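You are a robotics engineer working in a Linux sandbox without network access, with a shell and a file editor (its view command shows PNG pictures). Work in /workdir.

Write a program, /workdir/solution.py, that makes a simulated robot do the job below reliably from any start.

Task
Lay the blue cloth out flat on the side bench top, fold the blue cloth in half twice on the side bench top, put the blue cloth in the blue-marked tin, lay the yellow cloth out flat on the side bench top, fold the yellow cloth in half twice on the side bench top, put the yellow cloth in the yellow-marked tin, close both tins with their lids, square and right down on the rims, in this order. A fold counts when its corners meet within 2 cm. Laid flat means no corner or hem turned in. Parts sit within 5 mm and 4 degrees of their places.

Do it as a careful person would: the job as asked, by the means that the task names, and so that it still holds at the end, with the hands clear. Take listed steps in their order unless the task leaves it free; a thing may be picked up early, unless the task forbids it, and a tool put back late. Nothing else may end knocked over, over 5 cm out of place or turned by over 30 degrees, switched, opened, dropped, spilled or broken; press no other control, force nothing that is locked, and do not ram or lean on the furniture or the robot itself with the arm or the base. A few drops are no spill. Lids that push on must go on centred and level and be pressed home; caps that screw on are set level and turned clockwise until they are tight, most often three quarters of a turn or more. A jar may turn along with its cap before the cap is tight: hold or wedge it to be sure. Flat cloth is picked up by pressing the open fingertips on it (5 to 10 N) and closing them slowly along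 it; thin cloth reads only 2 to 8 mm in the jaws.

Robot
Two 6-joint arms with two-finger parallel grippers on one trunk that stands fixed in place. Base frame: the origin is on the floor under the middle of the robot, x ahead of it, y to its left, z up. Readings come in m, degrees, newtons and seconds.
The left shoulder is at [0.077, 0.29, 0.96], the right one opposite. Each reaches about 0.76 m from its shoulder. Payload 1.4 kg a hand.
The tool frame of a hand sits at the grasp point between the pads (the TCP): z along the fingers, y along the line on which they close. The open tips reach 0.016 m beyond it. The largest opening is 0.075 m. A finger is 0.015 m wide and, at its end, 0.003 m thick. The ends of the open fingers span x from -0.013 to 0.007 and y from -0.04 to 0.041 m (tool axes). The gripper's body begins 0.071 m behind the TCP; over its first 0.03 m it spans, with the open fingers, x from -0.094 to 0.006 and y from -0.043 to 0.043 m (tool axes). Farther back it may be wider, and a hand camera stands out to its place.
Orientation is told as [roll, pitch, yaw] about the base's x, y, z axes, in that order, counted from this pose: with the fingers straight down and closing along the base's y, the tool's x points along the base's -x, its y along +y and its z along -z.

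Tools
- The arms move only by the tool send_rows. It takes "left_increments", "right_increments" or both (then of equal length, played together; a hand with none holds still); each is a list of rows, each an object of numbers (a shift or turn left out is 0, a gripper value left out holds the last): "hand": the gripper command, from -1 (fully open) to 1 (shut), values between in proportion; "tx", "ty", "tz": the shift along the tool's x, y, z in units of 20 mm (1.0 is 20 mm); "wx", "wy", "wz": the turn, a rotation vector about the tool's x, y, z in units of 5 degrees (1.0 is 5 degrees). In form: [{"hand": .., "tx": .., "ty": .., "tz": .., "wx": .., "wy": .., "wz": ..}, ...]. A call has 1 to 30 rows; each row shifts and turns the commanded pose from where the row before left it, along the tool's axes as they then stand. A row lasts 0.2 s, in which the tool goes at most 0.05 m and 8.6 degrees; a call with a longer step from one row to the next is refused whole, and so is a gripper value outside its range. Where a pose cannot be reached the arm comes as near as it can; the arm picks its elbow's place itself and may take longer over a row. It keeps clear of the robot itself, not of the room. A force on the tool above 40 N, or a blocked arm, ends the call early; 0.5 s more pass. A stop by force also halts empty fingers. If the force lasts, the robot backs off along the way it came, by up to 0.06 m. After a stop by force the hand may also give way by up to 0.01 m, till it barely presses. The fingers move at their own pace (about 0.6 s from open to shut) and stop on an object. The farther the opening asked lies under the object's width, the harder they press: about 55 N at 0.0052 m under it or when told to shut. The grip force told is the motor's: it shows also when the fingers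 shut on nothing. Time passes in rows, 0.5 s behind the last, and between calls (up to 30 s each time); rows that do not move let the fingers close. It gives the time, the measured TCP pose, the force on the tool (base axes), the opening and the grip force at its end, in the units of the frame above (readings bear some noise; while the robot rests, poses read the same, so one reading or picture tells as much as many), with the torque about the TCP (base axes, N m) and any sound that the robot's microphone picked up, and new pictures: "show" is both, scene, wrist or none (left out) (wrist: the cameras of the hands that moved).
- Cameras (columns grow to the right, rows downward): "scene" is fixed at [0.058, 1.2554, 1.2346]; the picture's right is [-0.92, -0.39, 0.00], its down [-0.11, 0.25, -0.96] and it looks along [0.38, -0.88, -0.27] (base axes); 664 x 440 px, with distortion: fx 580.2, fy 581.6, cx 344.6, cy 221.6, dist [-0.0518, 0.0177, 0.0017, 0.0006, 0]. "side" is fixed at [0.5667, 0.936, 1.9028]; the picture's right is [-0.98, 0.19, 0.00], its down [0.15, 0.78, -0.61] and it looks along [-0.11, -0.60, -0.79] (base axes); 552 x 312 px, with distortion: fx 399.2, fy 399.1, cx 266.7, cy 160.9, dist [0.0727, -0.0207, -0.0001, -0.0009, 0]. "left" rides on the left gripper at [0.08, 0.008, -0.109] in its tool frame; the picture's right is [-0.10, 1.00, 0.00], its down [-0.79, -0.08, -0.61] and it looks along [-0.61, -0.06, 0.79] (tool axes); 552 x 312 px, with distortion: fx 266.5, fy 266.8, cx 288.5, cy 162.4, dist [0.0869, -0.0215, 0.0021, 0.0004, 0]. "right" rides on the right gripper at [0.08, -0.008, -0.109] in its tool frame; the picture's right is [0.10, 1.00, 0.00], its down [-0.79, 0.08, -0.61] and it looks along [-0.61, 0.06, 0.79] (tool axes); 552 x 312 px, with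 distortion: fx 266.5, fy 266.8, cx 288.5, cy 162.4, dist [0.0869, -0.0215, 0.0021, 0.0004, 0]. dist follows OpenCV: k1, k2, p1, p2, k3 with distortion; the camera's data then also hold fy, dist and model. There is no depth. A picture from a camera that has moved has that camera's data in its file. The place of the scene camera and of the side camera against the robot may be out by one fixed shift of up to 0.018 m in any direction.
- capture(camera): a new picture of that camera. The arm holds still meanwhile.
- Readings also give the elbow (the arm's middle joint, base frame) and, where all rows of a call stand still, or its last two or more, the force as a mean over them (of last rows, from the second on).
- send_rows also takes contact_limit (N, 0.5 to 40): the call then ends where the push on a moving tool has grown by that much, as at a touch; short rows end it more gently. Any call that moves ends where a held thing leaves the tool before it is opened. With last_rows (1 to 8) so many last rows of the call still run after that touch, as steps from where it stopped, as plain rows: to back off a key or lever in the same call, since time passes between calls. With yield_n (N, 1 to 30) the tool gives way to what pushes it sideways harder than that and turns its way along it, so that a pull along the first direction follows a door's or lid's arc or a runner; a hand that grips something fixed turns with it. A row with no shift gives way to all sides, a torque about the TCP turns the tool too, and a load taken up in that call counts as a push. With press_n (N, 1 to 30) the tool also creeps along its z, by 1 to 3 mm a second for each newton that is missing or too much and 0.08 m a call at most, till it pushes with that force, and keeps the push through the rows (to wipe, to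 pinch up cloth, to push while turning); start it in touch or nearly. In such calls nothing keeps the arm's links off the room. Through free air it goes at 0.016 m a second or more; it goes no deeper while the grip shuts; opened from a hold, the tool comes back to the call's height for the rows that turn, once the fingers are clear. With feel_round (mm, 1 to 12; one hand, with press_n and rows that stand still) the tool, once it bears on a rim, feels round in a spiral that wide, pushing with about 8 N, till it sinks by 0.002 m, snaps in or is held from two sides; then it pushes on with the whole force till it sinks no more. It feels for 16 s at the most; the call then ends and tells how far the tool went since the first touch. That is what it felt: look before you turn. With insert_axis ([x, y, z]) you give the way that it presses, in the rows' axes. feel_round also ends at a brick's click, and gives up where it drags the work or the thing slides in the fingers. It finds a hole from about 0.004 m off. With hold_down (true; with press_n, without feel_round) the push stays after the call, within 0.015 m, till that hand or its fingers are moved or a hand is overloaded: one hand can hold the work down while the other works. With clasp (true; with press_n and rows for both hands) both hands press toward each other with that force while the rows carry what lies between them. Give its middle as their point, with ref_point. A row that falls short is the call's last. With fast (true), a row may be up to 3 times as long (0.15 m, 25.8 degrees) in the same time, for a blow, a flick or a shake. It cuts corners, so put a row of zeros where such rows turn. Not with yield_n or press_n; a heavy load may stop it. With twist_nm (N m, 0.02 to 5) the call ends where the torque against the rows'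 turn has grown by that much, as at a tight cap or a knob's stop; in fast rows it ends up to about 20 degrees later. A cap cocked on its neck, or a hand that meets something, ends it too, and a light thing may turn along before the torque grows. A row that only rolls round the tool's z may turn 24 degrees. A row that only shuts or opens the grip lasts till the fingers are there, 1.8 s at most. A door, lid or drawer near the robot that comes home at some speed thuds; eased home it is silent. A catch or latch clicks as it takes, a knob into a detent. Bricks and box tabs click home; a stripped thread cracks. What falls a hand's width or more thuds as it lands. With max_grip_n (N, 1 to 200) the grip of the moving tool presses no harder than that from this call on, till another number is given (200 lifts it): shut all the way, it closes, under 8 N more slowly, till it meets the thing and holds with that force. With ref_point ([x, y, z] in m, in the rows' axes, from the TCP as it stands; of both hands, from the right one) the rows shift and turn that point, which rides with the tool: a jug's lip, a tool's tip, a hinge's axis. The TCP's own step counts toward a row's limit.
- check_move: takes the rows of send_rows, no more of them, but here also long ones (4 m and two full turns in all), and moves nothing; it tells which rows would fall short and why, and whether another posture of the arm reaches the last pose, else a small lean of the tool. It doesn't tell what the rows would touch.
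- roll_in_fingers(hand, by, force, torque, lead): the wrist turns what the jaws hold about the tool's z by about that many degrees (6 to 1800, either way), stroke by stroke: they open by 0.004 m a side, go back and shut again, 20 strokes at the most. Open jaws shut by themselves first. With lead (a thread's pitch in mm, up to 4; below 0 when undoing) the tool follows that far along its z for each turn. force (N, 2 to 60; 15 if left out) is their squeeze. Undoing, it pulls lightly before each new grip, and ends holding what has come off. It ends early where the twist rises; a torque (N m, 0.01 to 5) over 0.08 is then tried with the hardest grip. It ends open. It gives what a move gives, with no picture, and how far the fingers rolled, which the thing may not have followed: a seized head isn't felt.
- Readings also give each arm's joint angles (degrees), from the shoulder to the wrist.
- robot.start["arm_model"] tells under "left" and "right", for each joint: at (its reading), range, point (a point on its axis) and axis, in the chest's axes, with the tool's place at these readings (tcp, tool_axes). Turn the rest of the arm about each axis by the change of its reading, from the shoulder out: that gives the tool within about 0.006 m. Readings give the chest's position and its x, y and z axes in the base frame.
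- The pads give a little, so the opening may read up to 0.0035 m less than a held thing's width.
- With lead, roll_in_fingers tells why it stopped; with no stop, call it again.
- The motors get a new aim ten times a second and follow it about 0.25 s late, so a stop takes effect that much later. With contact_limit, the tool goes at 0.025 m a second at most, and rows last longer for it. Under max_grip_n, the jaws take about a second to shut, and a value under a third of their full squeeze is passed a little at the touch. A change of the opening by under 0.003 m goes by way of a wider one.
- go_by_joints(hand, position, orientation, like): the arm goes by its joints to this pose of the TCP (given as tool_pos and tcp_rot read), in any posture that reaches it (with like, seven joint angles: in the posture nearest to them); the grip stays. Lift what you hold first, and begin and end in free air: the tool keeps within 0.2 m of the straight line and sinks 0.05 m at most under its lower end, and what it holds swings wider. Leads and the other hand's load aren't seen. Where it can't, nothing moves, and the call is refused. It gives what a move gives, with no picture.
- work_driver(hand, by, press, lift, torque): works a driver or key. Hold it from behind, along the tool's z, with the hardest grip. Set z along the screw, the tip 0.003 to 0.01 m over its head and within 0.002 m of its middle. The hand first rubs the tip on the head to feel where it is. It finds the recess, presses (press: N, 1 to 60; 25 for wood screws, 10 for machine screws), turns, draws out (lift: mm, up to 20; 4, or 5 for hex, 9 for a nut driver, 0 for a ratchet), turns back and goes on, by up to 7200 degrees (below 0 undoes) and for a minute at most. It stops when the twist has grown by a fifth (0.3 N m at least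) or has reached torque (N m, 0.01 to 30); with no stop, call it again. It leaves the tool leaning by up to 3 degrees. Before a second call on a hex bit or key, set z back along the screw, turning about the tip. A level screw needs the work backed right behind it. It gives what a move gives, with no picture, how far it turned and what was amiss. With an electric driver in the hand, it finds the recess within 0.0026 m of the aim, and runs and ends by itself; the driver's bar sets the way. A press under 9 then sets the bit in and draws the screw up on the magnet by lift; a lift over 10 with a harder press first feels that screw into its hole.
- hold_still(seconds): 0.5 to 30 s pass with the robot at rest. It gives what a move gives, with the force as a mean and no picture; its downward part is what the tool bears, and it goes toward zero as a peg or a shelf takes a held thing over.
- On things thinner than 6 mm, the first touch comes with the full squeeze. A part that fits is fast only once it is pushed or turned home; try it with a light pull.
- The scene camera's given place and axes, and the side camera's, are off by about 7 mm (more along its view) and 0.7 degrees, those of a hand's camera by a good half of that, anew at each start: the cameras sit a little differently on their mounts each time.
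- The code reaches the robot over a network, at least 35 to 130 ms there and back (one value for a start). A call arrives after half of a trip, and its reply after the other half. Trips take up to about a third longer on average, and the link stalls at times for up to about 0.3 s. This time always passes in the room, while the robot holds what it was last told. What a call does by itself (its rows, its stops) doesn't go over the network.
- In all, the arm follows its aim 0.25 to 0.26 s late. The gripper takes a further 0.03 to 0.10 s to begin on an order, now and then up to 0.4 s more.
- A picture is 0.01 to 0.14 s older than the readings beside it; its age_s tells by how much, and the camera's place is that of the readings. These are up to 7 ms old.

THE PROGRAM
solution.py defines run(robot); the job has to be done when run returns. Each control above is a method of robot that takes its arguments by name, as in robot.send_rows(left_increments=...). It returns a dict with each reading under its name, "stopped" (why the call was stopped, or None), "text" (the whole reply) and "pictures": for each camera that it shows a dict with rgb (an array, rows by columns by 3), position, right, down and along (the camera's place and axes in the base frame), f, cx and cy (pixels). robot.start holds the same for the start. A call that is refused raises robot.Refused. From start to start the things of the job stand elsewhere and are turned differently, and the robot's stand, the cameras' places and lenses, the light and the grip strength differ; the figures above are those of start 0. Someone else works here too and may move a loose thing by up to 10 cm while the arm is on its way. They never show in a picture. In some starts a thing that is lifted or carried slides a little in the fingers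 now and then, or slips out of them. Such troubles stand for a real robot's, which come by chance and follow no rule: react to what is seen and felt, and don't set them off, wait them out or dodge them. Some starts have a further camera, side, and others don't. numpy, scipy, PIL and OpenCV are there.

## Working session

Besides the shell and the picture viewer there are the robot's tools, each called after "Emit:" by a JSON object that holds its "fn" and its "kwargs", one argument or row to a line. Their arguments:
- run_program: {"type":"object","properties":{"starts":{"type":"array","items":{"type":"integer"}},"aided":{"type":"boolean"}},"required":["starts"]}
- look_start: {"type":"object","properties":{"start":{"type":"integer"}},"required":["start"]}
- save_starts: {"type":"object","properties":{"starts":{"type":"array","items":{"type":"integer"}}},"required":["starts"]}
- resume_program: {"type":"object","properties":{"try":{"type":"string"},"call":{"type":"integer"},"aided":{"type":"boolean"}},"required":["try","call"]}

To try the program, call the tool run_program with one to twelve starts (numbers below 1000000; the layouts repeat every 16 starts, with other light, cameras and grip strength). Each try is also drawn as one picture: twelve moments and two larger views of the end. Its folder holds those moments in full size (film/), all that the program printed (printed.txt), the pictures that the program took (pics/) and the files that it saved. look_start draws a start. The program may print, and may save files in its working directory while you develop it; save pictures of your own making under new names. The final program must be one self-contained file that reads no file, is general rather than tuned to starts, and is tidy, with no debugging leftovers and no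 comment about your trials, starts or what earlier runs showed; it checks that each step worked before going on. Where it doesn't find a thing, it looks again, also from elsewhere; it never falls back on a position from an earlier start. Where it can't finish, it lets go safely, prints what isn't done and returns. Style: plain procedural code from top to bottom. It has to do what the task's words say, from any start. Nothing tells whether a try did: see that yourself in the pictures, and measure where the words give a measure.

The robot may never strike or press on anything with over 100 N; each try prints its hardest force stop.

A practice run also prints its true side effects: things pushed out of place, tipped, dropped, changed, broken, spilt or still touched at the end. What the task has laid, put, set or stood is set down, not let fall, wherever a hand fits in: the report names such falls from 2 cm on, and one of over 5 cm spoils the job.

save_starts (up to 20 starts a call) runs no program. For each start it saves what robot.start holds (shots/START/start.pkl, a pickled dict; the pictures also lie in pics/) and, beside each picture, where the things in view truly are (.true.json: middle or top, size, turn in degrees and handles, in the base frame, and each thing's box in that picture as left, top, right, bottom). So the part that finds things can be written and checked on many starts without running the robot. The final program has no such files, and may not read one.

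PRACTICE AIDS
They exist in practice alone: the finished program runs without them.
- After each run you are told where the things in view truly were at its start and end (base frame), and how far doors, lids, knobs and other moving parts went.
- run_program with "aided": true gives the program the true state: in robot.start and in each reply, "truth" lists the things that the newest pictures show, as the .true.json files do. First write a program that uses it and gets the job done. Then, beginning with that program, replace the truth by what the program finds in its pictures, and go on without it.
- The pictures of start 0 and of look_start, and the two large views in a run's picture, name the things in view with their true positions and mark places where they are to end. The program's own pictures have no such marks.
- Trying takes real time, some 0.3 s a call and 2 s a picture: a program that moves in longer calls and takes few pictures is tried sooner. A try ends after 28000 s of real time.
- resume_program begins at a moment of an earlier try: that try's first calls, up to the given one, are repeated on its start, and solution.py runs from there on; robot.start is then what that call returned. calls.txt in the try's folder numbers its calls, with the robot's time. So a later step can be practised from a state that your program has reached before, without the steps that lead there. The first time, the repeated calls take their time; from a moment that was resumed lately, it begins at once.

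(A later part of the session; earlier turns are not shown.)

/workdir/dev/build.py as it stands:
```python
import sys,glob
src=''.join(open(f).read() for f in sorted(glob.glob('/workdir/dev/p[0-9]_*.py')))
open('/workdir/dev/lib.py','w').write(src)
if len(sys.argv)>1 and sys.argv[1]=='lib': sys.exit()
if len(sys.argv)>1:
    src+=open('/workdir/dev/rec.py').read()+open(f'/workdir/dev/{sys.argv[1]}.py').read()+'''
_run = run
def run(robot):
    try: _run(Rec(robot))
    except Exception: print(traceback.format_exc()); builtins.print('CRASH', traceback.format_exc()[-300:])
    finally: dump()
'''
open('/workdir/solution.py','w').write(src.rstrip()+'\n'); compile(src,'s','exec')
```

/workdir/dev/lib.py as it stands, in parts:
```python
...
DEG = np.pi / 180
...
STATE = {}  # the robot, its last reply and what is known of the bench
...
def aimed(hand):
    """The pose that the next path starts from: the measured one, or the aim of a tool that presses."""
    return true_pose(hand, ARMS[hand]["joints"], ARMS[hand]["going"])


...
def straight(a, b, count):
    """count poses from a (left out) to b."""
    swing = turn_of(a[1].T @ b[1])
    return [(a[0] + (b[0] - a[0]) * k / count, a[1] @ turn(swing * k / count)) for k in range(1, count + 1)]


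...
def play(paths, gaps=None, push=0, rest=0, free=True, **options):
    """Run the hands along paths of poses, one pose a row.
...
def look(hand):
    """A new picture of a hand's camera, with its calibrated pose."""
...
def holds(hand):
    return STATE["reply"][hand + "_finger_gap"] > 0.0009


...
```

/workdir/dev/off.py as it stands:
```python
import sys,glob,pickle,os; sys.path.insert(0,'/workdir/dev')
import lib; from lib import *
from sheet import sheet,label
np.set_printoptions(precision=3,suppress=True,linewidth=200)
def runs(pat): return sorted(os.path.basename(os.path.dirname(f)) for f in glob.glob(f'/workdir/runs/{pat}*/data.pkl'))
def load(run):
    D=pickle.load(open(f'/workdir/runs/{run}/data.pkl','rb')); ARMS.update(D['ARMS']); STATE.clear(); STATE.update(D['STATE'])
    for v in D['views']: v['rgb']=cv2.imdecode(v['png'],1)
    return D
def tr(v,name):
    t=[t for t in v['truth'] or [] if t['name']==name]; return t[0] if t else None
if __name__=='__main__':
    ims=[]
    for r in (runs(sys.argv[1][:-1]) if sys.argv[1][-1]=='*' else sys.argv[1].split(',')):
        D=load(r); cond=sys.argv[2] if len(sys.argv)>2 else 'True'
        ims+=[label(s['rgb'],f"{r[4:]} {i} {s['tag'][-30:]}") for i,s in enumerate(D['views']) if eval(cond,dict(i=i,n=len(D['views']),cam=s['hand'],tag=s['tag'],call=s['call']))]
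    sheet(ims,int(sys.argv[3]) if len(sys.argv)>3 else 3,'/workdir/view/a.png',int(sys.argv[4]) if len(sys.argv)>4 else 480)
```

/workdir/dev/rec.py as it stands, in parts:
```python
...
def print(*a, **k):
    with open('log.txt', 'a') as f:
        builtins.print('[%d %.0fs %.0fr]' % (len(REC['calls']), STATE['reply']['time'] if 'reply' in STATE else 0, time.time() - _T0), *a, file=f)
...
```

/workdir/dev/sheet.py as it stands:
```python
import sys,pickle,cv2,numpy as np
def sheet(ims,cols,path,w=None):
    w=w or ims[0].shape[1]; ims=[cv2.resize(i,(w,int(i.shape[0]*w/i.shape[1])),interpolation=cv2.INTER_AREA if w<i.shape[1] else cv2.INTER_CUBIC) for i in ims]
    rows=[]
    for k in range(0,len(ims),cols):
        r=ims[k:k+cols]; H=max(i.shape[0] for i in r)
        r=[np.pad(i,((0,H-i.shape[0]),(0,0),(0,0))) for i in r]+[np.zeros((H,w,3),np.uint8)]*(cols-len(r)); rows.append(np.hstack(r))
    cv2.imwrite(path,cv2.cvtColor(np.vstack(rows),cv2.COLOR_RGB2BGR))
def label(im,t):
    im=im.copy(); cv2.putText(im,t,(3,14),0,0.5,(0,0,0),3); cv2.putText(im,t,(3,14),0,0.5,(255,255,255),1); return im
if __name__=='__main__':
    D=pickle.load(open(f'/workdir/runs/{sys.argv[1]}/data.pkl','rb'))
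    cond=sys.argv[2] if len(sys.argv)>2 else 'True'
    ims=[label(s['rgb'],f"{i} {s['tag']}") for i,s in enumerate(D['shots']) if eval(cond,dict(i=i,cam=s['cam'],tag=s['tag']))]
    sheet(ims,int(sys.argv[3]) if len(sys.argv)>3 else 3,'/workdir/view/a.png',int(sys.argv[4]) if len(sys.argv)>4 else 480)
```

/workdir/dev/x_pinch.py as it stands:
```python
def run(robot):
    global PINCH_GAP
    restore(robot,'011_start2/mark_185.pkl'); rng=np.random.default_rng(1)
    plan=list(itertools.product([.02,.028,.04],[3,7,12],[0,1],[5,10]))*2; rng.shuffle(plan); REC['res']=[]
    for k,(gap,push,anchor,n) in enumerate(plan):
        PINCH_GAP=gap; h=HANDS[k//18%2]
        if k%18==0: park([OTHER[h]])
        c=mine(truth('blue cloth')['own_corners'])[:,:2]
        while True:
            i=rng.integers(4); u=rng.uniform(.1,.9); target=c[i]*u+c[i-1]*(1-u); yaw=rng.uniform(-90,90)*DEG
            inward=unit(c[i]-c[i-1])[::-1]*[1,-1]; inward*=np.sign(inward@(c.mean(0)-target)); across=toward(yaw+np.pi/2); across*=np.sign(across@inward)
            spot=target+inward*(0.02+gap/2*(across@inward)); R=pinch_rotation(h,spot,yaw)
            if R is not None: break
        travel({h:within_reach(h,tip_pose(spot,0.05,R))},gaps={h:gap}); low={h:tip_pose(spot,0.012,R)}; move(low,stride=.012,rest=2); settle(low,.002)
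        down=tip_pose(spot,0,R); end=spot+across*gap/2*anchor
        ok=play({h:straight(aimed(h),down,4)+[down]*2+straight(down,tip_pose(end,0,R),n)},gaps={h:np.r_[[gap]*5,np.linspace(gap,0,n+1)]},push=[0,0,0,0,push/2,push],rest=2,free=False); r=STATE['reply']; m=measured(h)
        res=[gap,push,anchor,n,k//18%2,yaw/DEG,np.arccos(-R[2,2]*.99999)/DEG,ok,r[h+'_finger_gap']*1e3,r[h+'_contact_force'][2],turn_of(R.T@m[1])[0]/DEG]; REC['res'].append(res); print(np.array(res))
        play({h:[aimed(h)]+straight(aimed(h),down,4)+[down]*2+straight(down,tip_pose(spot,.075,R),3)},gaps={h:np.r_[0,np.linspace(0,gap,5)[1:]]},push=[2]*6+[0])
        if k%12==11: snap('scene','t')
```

```bash
cd /workdir/dev; ./L 012 "cut|Err|line"; cat > t_b.py <<'E'
from off import *
R=np.array(load(runs('012')[0])['res']); ok=R[:,8]>.9
for j,n in enumerate(['gap','push','anchor','rows','hand']): print(n,[(v,int(ok[R[:,j]==v].sum()),int((R[:,j]==v).sum())) for v in np.unique(R[:,j]).tolist()])
print(np.round(R[~ok],2)[:30]); print(np.sort(R[ok,8])); print([R[R[:,1]==p,9].mean() for p in (3,7,12)])
E
python3 t_b.py
```

```text
== 012_start2
[237] move cut short: stopped in row 13 (right hand): the held thing left the tool
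[308] move cut short: stopped in row 9 (left hand): the held thing left the tool
gap [(0.02, 11, 24), (0.028, 14, 24), (0.04, 18, 24)]
push [(3.0, 15, 24), (7.0, 13, 24), (12.0, 15, 24)]
anchor [(0.0, 23, 36), (1.0, 20, 36)]
rows [(5.0, 16, 36), (10.0, 27, 36)]
hand [(0.0, 20, 36), (1.0, 23, 36)]
[[  0.04   3.     1.     5.     0.   -55.56   0.26   1.     0.     3.4    1.01]
 [  0.03   3.     1.    10.     0.    -5.06   0.26   1.     0.     2.9   -0.14]
 [  0.02   7.     1.     5.     0.    60.4    0.26   1.     0.     4.     1.04]
 [  0.03  12.     1.     5.     0.    71.05   3.01   1.     0.8   15.8   -2.69]
 [  0.03   7.     0.     5.     0.    16.11   0.26   1.     0.     9.3   -0.44]
 [  0.03   7.     0.     5.     0.   -60.39  12.     1.     0.     8.5    0.34]
 [  0.04  12.     0.     5.     0.   -32.99   0.26   1.     0.    16.1   -0.49]
 [  0.03  12.     1.     5.     0.   -18.67   0.26   1.     0.    13.5   -1.76]
 [  0.02   7.     1.    10.     0.   -42.75  18.     1.     0.     8.6    1.2 ]
 [  0.04   3.     1.    10.     1.   -43.6    0.26   1.     0.     1.9   -0.76]
 [  0.02   3.     1.    10.     1.    35.62  21.     1.     0.     4.7    0.68]
 [  0.03  12.     0.    10.     1.    40.77  33.     1.     0.    15.5   -0.55]
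 [  0.04   3.     0.    10.     1.   -51.69   0.26   1.     0.     8.     0.63]
 [  0.03  12.     0.     5.     1.   -63.17   9.     1.     0.    16.1    0.8 ]
 [  0.04   7.     1.     5.     0.   -36.86   0.26   1.     0.     6.2   -1.14]
 [  0.02   3.     0.     5.     0.   -67.6    0.26   1.     0.     9.     0.56]
 [  0.02   7.     1.    10.     0.    22.55   0.26   1.     0.     6.     0.99]
 [  0.03   7.     1.     5.     0.    87.88   0.26   1.     0.5    4.1    1.33]
 [  0.02   7.     0.     5.     0.    -1.16  18.     1.     0.     8.7   -0.19]
 [  0.02   3.     0.    10.     0.   -52.33   9.     1.     0.     7.2   -0.39]
 [  0.03   3.     0.     5.     0.   -24.71   0.26   1.     0.     6.9   -0.55]
 [  0.02   7.     0.     5.     1.    65.03   0.26   1.     0.    11.4    0.3 ]
 [  0.02  12.     1.     5.     1.   -44.77   0.26   1.     0.    13.4    3.23]
 [  0.02  12.     0.     5.     1.     7.2    0.26   1.     0.    14.2    0.34]
 [  0.03   7.     0.    10.     1.   -62.22   0.26   1.     0.     8.     0.59]
 [  0.04  12.     1.     5.     1.   -58.53   0.26   1.     0.    12.2    3.31]
 [  0.02   3.     1.     5.     1.    -8.81   0.26   1.     0.     2.7    0.78]
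 [  0.02   7.     1.     5.     1.    81.75  36.     1.     0.8    9.3   -1.61]
 [  0.02  12.     1.     5.     1.   -61.86   0.26   1.     0.    13.9    2.36]]
[1.3 1.3 1.3 1.6 1.6 1.6 1.6 1.6 1.6 1.6 1.6 1.8 1.8 1.8 1.8 1.8 1.8 1.8 1.8 1.8 1.8 1.8 1.8 1.8 1.8 1.8 1.8 1.8 1.8 1.8 1.8 1.8 2.1 2.1 2.1 2.1 2.1 2.1 2.1 2.3 3.1 5.7 8.1]
[np.float64(5.429166666666667), np.float64(8.079166666666667), np.float64(12.6)]
```

```bash
cd /workdir/dev
python3 - <<'E'
s=open('x_pinch.py').read()
s=s.replace("plan=list(itertools.product([.02,.028,.04],[3,7,12],[0,1],[5,10]))*2; rng.shuffle(plan)","plan=[(.04,6,0,0),(.03,6,0,1),(.03,6,0,2),(.03,6,0,3)]*14; i=0; yaw=0; rng=np.random.default_rng(5)")
s=s.replace("i=rng.integers(4); u","i=k//7%4; u").replace("yaw=rng.uniform(-90,90)*DEG","yaw=np.clip(yaw+rng.uniform(-40,40)*DEG,-1.6,1.6)").replace("k//18%2","k//28%2").replace("k%18","k%28")
a=s.index("        ok=play("); b=s.index("r=STATE['reply']; m=")
s=s[:a]+'''        G=[np.linspace(gap,0,14),np.linspace(gap,0,21),np.r_[np.repeat([.03,.0265,.023,.0195],3)[2:],.016,.012,.006,0],np.r_[gap,np.zeros(4)]][n]
        ok=play({h:straight(aimed(h),down,4)},gaps={h:np.r_[[gap]*5,G]},push=[0,0,0,0,push/2,push],rest=len(G)+3,free=False,**(dict(max_grip_n=4) if n==3 else {}))
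        if n==3: print('soft',STATE['reply'][h+'_finger_gap']); play({h:[down]},push=push,rest=1,free=False,max_grip_n=200)
        if not holds(h): look(h,'miss')
        '''+s[b:]
open('x_pinch.py','w').write(s)
E
python3 build.py x_pinch
```

```text
(no output)
```

Emit:
{"fn": "resume_program", "kwargs": {
  "try": "011_start2",
  "call": 185,
  "aided": true
}}

```text
start 2: the program ran to its end; ended at 1536 s after 432 calls; force stops 0; side effects: none; picture: runs/013_start2/film.png
truly, at the start (base frame, m): blue cloth middle [0.307, 0.226, 0.745], its own corners [[0.269, 0.335, 0.731], [0.321, 0.257, 0.731], [0.359, 0.08, 0.731], [0.24, 0.247, 0.733]], 42% lying open; side bench top top [0.484, -0.04, 0.73], turned -90.0 degrees; blue-marked tin top [0.354, -0.22, 0.733], turned -90.0 degrees; yellow cloth middle [0.537, 0.342, 0.744], its own corners [[0.426, 0.349, 0.731], [0.479, 0.336, 0.731], [0.64, 0.364, 0.731], [0.564, 0.425, 0.731]], 31% lying open; yellow-marked tin top [0.536, -0.22, 0.733], turned -90.0 degrees; square tin lid middle [0.396, -0.425, 0.747], turned -178.0 degrees; square tin lid middle [0.645, -0.42, 0.747], turned 7.0 degrees; strapped tin pair middle [0.445, -0.22, 0.75], turned -90.0 degrees
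truly, at the end (base frame, m): blue cloth middle [0.382, 0.087, 0.734], its own corners [[0.464, 0.234, 0.731], [0.519, 0.001, 0.731], [0.287, -0.041, 0.731], [0.246, 0.149, 0.733]], 86% lying open; side bench top top [0.484, -0.04, 0.73], turned -90.0 degrees; blue-marked tin top [0.354, -0.22, 0.733], turned -90.0 degrees; yellow cloth middle [0.537, 0.342, 0.744], its own corners [[0.426, 0.349, 0.731], [0.479, 0.336, 0.731], [0.64, 0.364, 0.731], [0.564, 0.425, 0.731]], 31% lying open; yellow-marked tin top [0.536, -0.22, 0.733], turned -90.0 degrees; square tin lid middle [0.396, -0.425, 0.747], turned -178.0 degrees; square tin lid middle [0.645, -0.42, 0.747], turned 7.0 degrees; strapped tin pair middle [0.445, -0.22, 0.75], turned -90.0 degrees
```

```bash
cd /workdir/dev; ./L 013 "cut|Err|line"; sed -i 's/012/013/' t_b.py; python3 t_b.py | tail -n +4; python3 - <<'E'
from off import *
D=load('013_start2'); ims=[v['rgb'][70:230,150:430] for v in D['views'] if v['tag']=='miss'][:4]
D=load('011_start9'); ims+=[v['rgb'] for v in D['views'][4:30:3]][:8]
sheet(ims,4,'/workdir/view/a.png',380)
E
```

```text
== 013_start2
[99] move cut short: stopped in row 17 (left hand): the held thing left the tool
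[133] move cut short: stopped in row 18 (left hand): the held thing left the tool
[409] move cut short: stopped in row 17 (right hand): the held thing left the tool
rows [(0.0, 13, 14), (1.0, 13, 14), (2.0, 11, 14), (3.0, 9, 14)]
hand [(0.0, 21, 28), (1.0, 25, 28)]
[[  0.03   6.     0.     3.     0.   -38.21   0.26   1.     0.     8.2   -0.32]
 [  0.03   6.     0.     3.     0.   -42.88   6.01   1.     0.     8.6    0.11]
 [  0.03   6.     0.     3.     0.   -60.06   0.26   1.     0.    10.3    0.12]
 [  0.03   6.     0.     2.     0.   -91.67   0.26   1.     0.     9.6    0.13]
 [  0.04   6.     0.     0.     0.   -51.88   3.01   1.     0.     6.2   -0.47]
 [  0.03   6.     0.     1.     0.   -66.29   0.26   1.     0.    11.1   -0.42]
 [  0.03   6.     0.     2.     0.   -65.73   0.26   1.     0.    10.9    0.08]
 [  0.03   6.     0.     2.     1.    25.46   0.26   1.     0.    10.7    0.61]
 [  0.03   6.     0.     3.     1.    -8.67  18.     1.     0.    10.1    0.07]
 [  0.03   6.     0.     3.     1.   -57.17   3.01   1.     0.     8.7    0.94]]
[1.3 1.3 1.3 1.3 1.6 1.6 1.6 1.6 1.6 1.6 1.6 1.6 1.6 1.6 1.6 1.8 1.8 1.8 1.8 1.8 1.8 1.8 1.8 1.8 1.8 1.8 1.8 1.8 1.8 1.8 1.8 1.8 1.8 1.8 1.8 2.1 2.1 2.1 2.1 2.1 2.6 3.1 3.9 5.7 7.  8.6]
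[np.float64(nan), np.float64(nan), np.float64(nan)]/workdir/dev/t_b.py:4: RuntimeWarning: Mean of empty slice.
  print(np.round(R[~ok],2)[:30]); print(np.sort(R[ok,8])); print([R[R[:,1]==p,9].mean() for p in (3,7,12)])
numpy/_core/_methods.py:144: RuntimeWarning: invalid value encountered in scalar divide
  ret = ret.dtype.type(ret / rcount)
```

View /workdir/view/a.png

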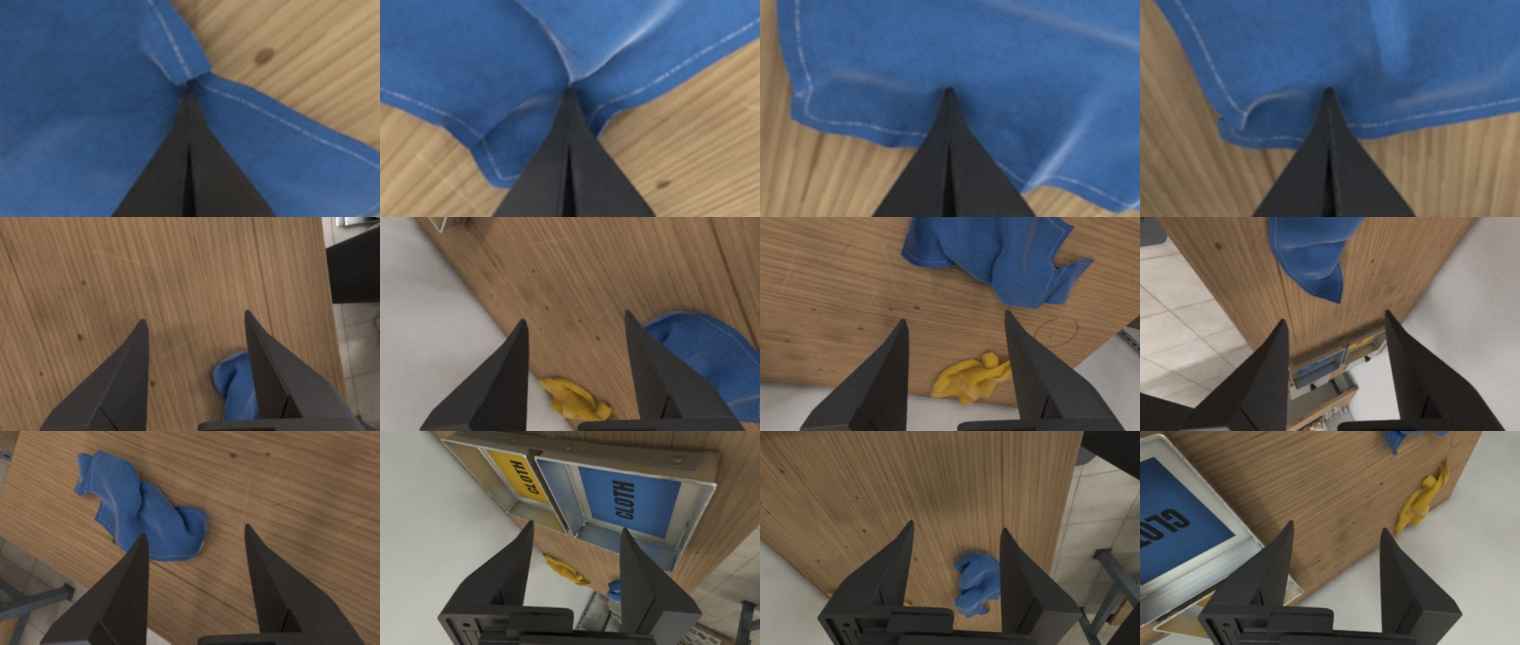

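```bash
cd /workdir; ls dev runs; wc -l dev/p*.py; cat dev/p1_arm.py
```

```text
dev:
L
__pycache__
ba.py
build.py
film.py
fit.py
kin.py
lib.py
off.py
p1_arm.py
p2_vision.py
p3_cloth.py
p4_flat.py
probe.pkl
rec.py
shapes.py
sheet.py
summ.py
t_a.py
t_b.py
t_body.py
t_cal.py
vis.py
x_body.py
x_cal.py
x_dyn.py
x_flat.py
x_pinch.py

runs:
002_start0
003_start2
003_start7
004_start2
005_start0
005_start1
005_start15
005_start3
005_start4
005_start6
006_start1
007_start0
007_start2
007_start4
007_start6
008_start0
008_start1
008_start2
008_start4
009_start0
009_start13
009_start2
009_start4
009_start6
009_start9
010_start4
011_start0
011_start1
011_start15
011_start2
011_start3
011_start4
011_start6
011_start9
012_start2
013_start2
  395 dev/p1_arm.py
  311 dev/p2_vision.py
  210 dev/p3_cloth.py
  258 dev/p4_flat.py
 1174 total
"""Lay out two cloths, fold each twice, put each in its tin and close the tins.

A pose is (position, rotation matrix) of a tool in the base frame. Lengths are in
metres and angles in radians.
"""
import itertools

import cv2
import numpy as np
from scipy import ndimage
from scipy.optimize import least_squares
from scipy.spatial.transform import Rotation

DEG = np.pi / 180
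HANDS = ("left", "right")
OTHER = {"left": "right", "right": "left"}
SIDE = {"left": 1, "right": -1}
COLOURS = ("blue", "yellow")
UP = np.array([0.0, 0.0, 1.0])
FINGERS_DOWN = np.diag([-1.0, 1.0, -1.0])
OPEN = 0.075
TIP = np.array([0.002, 0.0, 0.014])  # between the fingertips, tool frame

# Joints: heading, shoulder, elbow, wrist pitch, wrist swing, roll.
JOINT_LOW = np.array([-140, -60, 42, -70, -84, -113]) * DEG  # a straighter elbow follows badly
JOINT_HIGH = np.array([140, 112, 155, 99, 84, 113]) * DEG
JOINT_FRICTION = np.array([0.3, 1.3, 0.75, 0.55, 0.55, 0.65]) * DEG
JOINT_PLAY = np.array([0.16, 0.08, 0.03, 0.03, 0.12, 0.15]) * DEG
JOINT_SAG = 0.07 * DEG  # per N m
JOINT_STIFFNESS = np.array([80, 80, 80, 12, 12, 12])  # N m per radian

# Balls (tool x, y, z, radius) that enclose a gripper with its camera.
HAND_BALLS = np.array([[-0.004, 0, 0.0, 0.016], [-0.03, 0.028, -0.046, 0.014], [-0.03, -0.028, -0.046, 0.014],
                       [-0.084, 0.034, -0.072, 0.013], [-0.084, -0.034, -0.072, 0.013],
                       [-0.003, 0.036, -0.084, 0.012], [-0.003, -0.036, -0.084, 0.012], [-0.044, 0, -0.09, 0.035],
                       [-0.042, 0, -0.14, 0.033], [0.085, 0, -0.117, 0.018], [0.035, 0, -0.119, 0.012]])
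ARM_ROOM = 0.028  # to be kept between the arms

ARMS = {}   # per hand: geometry, calibration and the state of its command
STATE = {}  # the robot, its last reply and what is known of the bench


# ---------------------------------------------------------------- geometry

def turn(vector):
    return cv2.Rodrigues(np.asarray(vector, float))[0]


def turn_of(matrix):
    return Rotation.from_matrix(matrix).as_rotvec()


def unit(vector):
    return vector / max(np.linalg.norm(vector), 1e-9)


def distance(a, b):
    return float(np.linalg.norm(np.asarray(a)[:2] - np.asarray(b)[:2]))


def heading(vector):
    return float(np.arctan2(vector[1], vector[0]))


def toward(angle):
    return np.array([np.cos(angle), np.sin(angle)])


def wrap(angle, period=2 * np.pi):
    return (angle + period / 2) % period - period / 2


def above(point, height):
    """The point at this height over the bench top."""
    return np.array([point[0], point[1], STATE["bench_z"] + height])


def attitude(yaw, lean=0.0, lean_to=None):
    """Tool rotation: the camera faces yaw and the fingers point lean off the vertical toward lean_to."""
    lean_to = yaw if lean_to is None else lean_to
    return turn(lean * np.array([np.sin(lean_to), -np.cos(lean_to), 0])) @ turn(yaw * UP) @ FINGERS_DOWN


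def yaw_of(rotation):
    return wrap(heading(rotation[:, 1]) - np.pi / 2)


def tip_pose(spot, height, rotation):
    return above(spot, height) - rotation @ TIP, rotation


def tip_of(pose):
    return pose[0] + pose[1] @ TIP


def leant(pose, lean, lean_to):
    """The pose tilted about its fingertips, so that the fingers point more toward lean_to."""
    rotation = turn(lean * np.array([np.sin(lean_to), -np.cos(lean_to), 0])) @ pose[1]
    return tip_of(pose) - rotation @ TIP, rotation


# ---------------------------------------------------------------- arm model

def read_pose(reply, hand):
    rotation = Rotation.from_euler("xyz", reply[hand + "_tcp_rot"], degrees=True).as_matrix()
    return np.array(reply[hand + "_tool_pos"]), rotation @ FINGERS_DOWN


def set_up(robot):
    STATE.clear()
    STATE.update(robot=robot, reply=robot.start, bench_z=robot.start["chest position"][2] - 0.23, far=np.inf,
                 tins={}, cloths={}, chance=np.random.default_rng(0))
    for hand in HANDS:
        model = robot.start["arm_model"][hand]
        point, axis = np.array(model["point"]), np.array(model["axis"])
        wrist = point[5] + axis[5] * ((point[6] - point[5]) @ axis[5])
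        ARMS[hand] = dict(
            base=np.r_[point[0][:2], point[1][2]] + robot.start["chest position"],
            links=[distance(point[1], point[0]), np.linalg.norm(point[3] - point[1]),
                   np.linalg.norm(point[4] - point[3]), np.linalg.norm(wrist - point[4])],
            tcp=np.array(model["tool_axes"]) @ (model["tcp"] - wrist),
            offset=np.zeros(6), shift=np.zeros(3), lens_shift=np.zeros(3), lens_turn=np.zeros(3),
            command=read_pose(robot.start, hand), bias=np.zeros(6), going=np.zeros(6), gap=OPEN, adrift=False)
        ARMS[hand]["joints"] = solve(hand, ARMS[hand]["command"])


def chain(hand, joints):
    """Places of shoulder, elbow and both wrist joints, and the tool's pose, of the ideal arm."""
    arm = ARMS[hand]
    frame = turn(joints[0] * UP)
    places = [arm["base"] + frame[:, 0] * arm["links"][0]]
    for k in (1, 2, 3):
        frame = frame @ turn([0, joints[k], 0])
        places.append(places[-1] + frame[:, 2] * arm["links"][k])
    frame = frame @ turn([joints[4], 0, 0]) @ turn(joints[5] * UP)
    return np.array(places), (places[-1] + frame @ arm["tcp"], frame)


def solve(hand, pose):
    """Joint angles of the ideal arm for a pose; the elbow is straight where the pose is too far."""
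    arm = ARMS[hand]
    out, upper, fore, drop = arm["links"]
    wrist = pose[0] - pose[1] @ arm["tcp"] - arm["base"]
    local = turn(-heading(wrist) * UP) @ pose[1]
    pitch = np.arctan2(local[0, 2], local[2, 2]) % (2 * np.pi)
    r, z = np.hypot(wrist[0], wrist[1]) - out - drop * np.sin(pitch), wrist[2] - drop * np.cos(pitch)
    bend = np.arccos(np.clip((r * r + z * z - upper ** 2 - fore ** 2) / (2 * upper * fore), -1, 1))
    lift = np.arctan2(r, z) - np.arctan2(fore * np.sin(bend), upper + fore * np.cos(bend))
    return np.array([heading(wrist), lift, bend, pitch - lift - bend,
                     -np.arcsin(np.clip(local[1, 2], -1, 1)), np.arctan2(local[1, 0], local[1, 1])])


def give(hand, joints, force):
    """How far the joints give when the fingertips push with this force."""
    tips = [tip_of(chain(hand, joints + 0.001 * step)[1]) for step in np.vstack([np.zeros(6), np.eye(6)])]
    return (np.array(tips[1:]) - tips[0]) @ force / 0.001 / JOINT_STIFFNESS


def sag(hand, joints):
    """How far the pitch joints give under the arm's own weight."""
    reach = np.array(ARMS[hand]["links"][1:]) * np.sin(np.cumsum(joints[1:4])) * [31, 19, 23]
    return JOINT_SAG * np.r_[0, np.cumsum(reach[::-1])[::-1], 0, 0]


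def true_pose(hand, joints, going):
    """Where the tool really is at these joint readings, by the calibration."""
    arm = ARMS[hand]
    position, rotation = chain(hand, joints + arm["offset"] + sag(hand, joints) - JOINT_PLAY * going)[1]
    return position + arm["shift"], rotation


def joints_for(hand, pose):
    """The joint readings at which the tool really is at this pose."""
    joints = solve(hand, (pose[0] - ARMS[hand]["shift"], pose[1])) - ARMS[hand]["offset"]
    return joints - sag(hand, joints)


def measured(hand):
    return true_pose(hand, solve(hand, read_pose(STATE["reply"], hand)), ARMS[hand]["going"])


def aimed(hand):
    """The pose that the next path starts from: the measured one, or the aim of a tool that presses."""
    return true_pose(hand, ARMS[hand]["joints"], ARMS[hand]["going"])


def ball_centres(pose):
    return pose[0] + HAND_BALLS[:, :3] @ pose[1].T


def leeway(hand, pose):
    """The smallest angle by which the joints stay in range and the gripper off the trunk, wall and bench."""
    joints = joints_for(hand, pose)
    x, y, z = (ball_centres(chain(hand, joints)[1]) - ARMS[hand]["base"]).T
    plate = np.hypot(np.maximum(x - 0.112, 0), np.maximum(np.abs(z + 0.138) - 0.036, 0))
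    foot = np.sqrt(x * x + y * y + np.maximum(z, 0) ** 2) - 0.075
    x, _, z = ball_centres(pose).T
    bench = np.r_[1, z[1:] - min(STATE["bench_z"], z[0] - 0.012)]
    room = np.min([plate, foot, STATE["far"] - x, bench] - HAND_BALLS[:, 3])
    return min((joints - JOINT_LOW).min(), (JOINT_HIGH - joints).min(), room / 0.35)


def balls(hand, pose):
    """Centres and radii of balls that enclose the gripper, wrist and forearm."""
    places = chain(hand, solve(hand, pose))[0]
    motor = places[3] + np.r_[unit((places[3] - places[0])[:2]) * 0.05, 0]
    centres = np.vstack([ball_centres(pose), motor, places[3], places[2],
                         0.7 * places[2] + 0.3 * places[1], 0.4 * places[2] + 0.6 * places[1], places[1]])
    return centres, np.r_[HAND_BALLS[:, 3], 0.04, 0.035, 0.05, 0.055, 0.04, 0.065]


def clearance(poses):
    """The room between the two arms; a hand that is not named stays where it is."""
    (a, ra), (b, rb) = (balls(hand, poses.get(hand) or aimed(hand)) for hand in HANDS)
    return (np.linalg.norm(a[:, None] - b, axis=2) - ra[:, None] - rb).min()


# ---------------------------------------------------------------- motion

def steps_between(a, b, stride, swing=6 * DEG):
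    return int(np.ceil(max(np.linalg.norm(b[0] - a[0]) / stride, np.linalg.norm(turn_of(a[1].T @ b[1])) / swing, 1)))


def straight(a, b, count):
    """count poses from a (left out) to b."""
    swing = turn_of(a[1].T @ b[1])
    return [(a[0] + (b[0] - a[0]) * k / count, a[1] @ turn(swing * k / count)) for k in range(1, count + 1)]


def command_for(hand, pose, push):
    """The command that takes the tool on to pose and pushes down there; every joint is led by its friction."""
    arm = ARMS[hand]
    joints = joints_for(hand, pose)
    change = joints + JOINT_PLAY * arm["going"] - arm["joints"]
    arm["going"] = np.clip(arm["going"] + change / (0.12 * DEG), -1, 1)
    arm["joints"] = joints + JOINT_PLAY * arm["going"]
    led = arm["joints"] + arm["bias"] + JOINT_FRICTION * arm["going"]
    if push:
        led += give(hand, joints, -push * UP)
    return chain(hand, np.clip(led, JOINT_LOW - np.array([2, 2, 25, 2, 2, 2]) * DEG, JOINT_HIGH + 2 * DEG))[1]


def row_to(hand, command, gap):
    position, rotation = ARMS[hand]["command"]
    values = np.r_[rotation.T @ (command[0] - position) / 0.02, turn_of(rotation.T @ command[1]) / (5 * DEG),
                   np.clip(1 - 2 * gap / OPEN, -1, 1)]
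    ARMS[hand].update(command=command, gap=gap)
    return dict(zip(("tx", "ty", "tz", "wx", "wy", "wz", "hand"), map(float, values)))


def cut_short():
    """Why the last call didn't take the tools to their aims, or None."""
    return STATE["reply"]["stopped"] or ("out of reach" if "out of reach" in STATE["reply"]["text"] else None)


def take_reading(hand):
    """Learn how far the resting arm lies off its command; start afresh if the command was cut short."""
    arm = ARMS[hand]
    pose = read_pose(STATE["reply"], hand)
    arm["joints"] = solve(hand, pose)
    arm["bias"] = solve(hand, arm["command"]) - arm["joints"] - JOINT_FRICTION * arm["going"]
    if cut_short() or np.abs(arm["bias"]).max() > 6 * DEG:
        arm.update(command=pose, bias=np.zeros(6), going=np.zeros(6), adrift=True)


def item(values, k):
    values = np.atleast_1d(values)
    return values[min(k, len(values) - 1)]


def play(paths, gaps=None, push=0, rest=0, free=True, **options):
    """Run the hands along paths of poses, one pose a row.

    Each hand's gap, and the downward push in newtons, is one value or one for each pose.
    free says that nothing holds the tools back at the end. Returns False if the robot stopped early.
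    """
    count = max(len(path) for path in paths.values())
    rows = {hand: [] for hand in paths}
    for k in range(count + rest):
        commands = {hand: command_for(hand, path[min(k, len(path) - 1)], item(push, k)) for hand, path in paths.items()}
        parts = max(steps_between(ARMS[hand]["command"], commands[hand], 0.049, 8.4 * DEG) for hand in paths)
        for hand in paths:
            gap = item((gaps or {}).get(hand, ARMS[hand]["gap"]), k)
            for part in straight(ARMS[hand]["command"], commands[hand], parts):
                rows[hand].append(row_to(hand, part, gap))
    for first in range(0, len(next(iter(rows.values()))), 30):
        batch = {hand + "_increments": rows[hand][first:first + 30] for hand in paths}
        STATE["reply"] = STATE["robot"].send_rows(**batch, **options)
        if cut_short():
            print("move cut short:", cut_short())
            break
    if free or cut_short():
        for hand in paths:
            take_reading(hand)
    return not cut_short()


def move(goals, stride=0.035, **options):
    """Move the tools in straight lines; they arrive together."""
    count = max(steps_between(aimed(hand), goal, stride) for hand, goal in goals.items())
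    return play({hand: straight(aimed(hand), goal, count) for hand, goal in goals.items()}, **options)


def settle(goals, within=0.001):
    """Correct what friction has left of the way to the goals."""
    for _ in range(3):
        off = {hand: goal for hand, goal in goals.items() if steps_between(measured(hand), goal, within, within * 8) > 1}
        if not off:
            break
        move(off, rest=2)


def rise(hands, height, **options):
    """Lift the tools straight up to at least this height over the bench, leaning as the wrists need it."""
    goals = {}
    for hand in hands:
        position, rotation = measured(hand)
        if position[2] < STATE["bench_z"] + height - 0.005:
            goals[hand] = within_reach(hand, (above(position, height), rotation))
    return move(goals, **options) if goals else True


def within_reach(hand, pose):
    """The pose, leant toward or away from the shoulder as far as is needed to reach it."""
    tried = []
    for lean in sorted(range(-40, 80, 2), key=abs):
        option = leant(pose, lean * DEG, heading(pose[0] - ARMS[hand]["base"]))
        tried.append((leeway(hand, option), option))
        if tried[-1][0] > DEG:
            break
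    return max(tried, key=lambda each: each[0])[1]


def apart(poses):
    """The poses within reach; two hands lean away from each other as far as they need to."""
    way = heading(tip_of(poses["right"]) - tip_of(poses["left"])) if len(poses) == 2 else 0
    for lean in np.arange(0, 45, 3) * DEG:
        option = {hand: within_reach(hand, leant(pose, SIDE[hand] * lean, way)) for hand, pose in poses.items()}
        if len(poses) == 1 or clearance(option) > ARM_ROOM:
            break
    return option


def joint_path(hand, goal):
    """Poses along an even turn of all joints to goal, kept above the lower of its two ends."""
    first, last = joints_for(hand, aimed(hand)), joints_for(hand, goal)
    count = max(steps_between(aimed(hand), goal, 0.04, 7 * DEG), int(np.abs(last - first).max() / (9 * DEG)))
    floor = min(aimed(hand)[0][2], goal[0][2])
    path = [true_pose(hand, first + (last - first) * k / count, 0) for k in range(1, count + 1)]
    return [within_reach(hand, (np.r_[position[:2], max(position[2], floor)], rotation))
            for position, rotation in path[:-1]] + [goal]


def rest_pose(hand):
    base = ARMS[hand]["base"]
    return base + [0.26, SIDE[hand] * 0.1, -0.01], attitude(SIDE[hand] * 10 * DEG, 8 * DEG)


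def regain(hand):
    """Give an empty hand whose command was cut short a known one again."""
    arm = ARMS[hand]
    position, rotation = chain(hand, joints_for(hand, within_reach(hand, measured(hand))))[1]
    angles = Rotation.from_matrix(rotation @ FINGERS_DOWN).as_euler("xyz", degrees=True)
    try:
        STATE["reply"] = STATE["robot"].go_by_joints(hand=hand, position=position.tolist(), orientation=angles.tolist())
    except STATE["robot"].Refused:
        return
    arm.update(command=(position, rotation), going=np.zeros(6), adrift=False)
    take_reading(hand)


def travel(goals, **options):
    """Go through free air to the goals; an empty hand that is in the way makes room first."""
    rise(goals, 0.075)
    for hand in goals:
        if ARMS[hand]["adrift"]:
            regain(hand)
    paths = {hand: joint_path(hand, goal) for hand, goal in goals.items()}
    count = max(len(path) for path in paths.values())
    room = min(clearance({hand: path[min(k, len(path) - 1)] for hand, path in paths.items()}) for k in range(count))
    if room < min(ARM_ROOM, clearance({}) - 0.002):
        idle = [hand for hand in HANDS if hand not in goals and ARMS[hand]["gap"] > 0]
        rise(idle, 0.075)
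        move({hand: aside(hand, aimed(hand)) for hand in idle or goals})
        play({hand: joint_path(hand, rest_pose(hand) if idle else aside(hand, goals[hand])) for hand in idle or goals})
        paths = {hand: joint_path(hand, goal) for hand, goal in goals.items()}
    return play(paths, **options)


def aside(hand, pose):
    return within_reach(hand, (pose[0] + [0, SIDE[hand] * 0.09, 0.01], pose[1]))


def park(hands=HANDS):
    travel({hand: rest_pose(hand) for hand in hands}, gaps={hand: OPEN for hand in hands})
```

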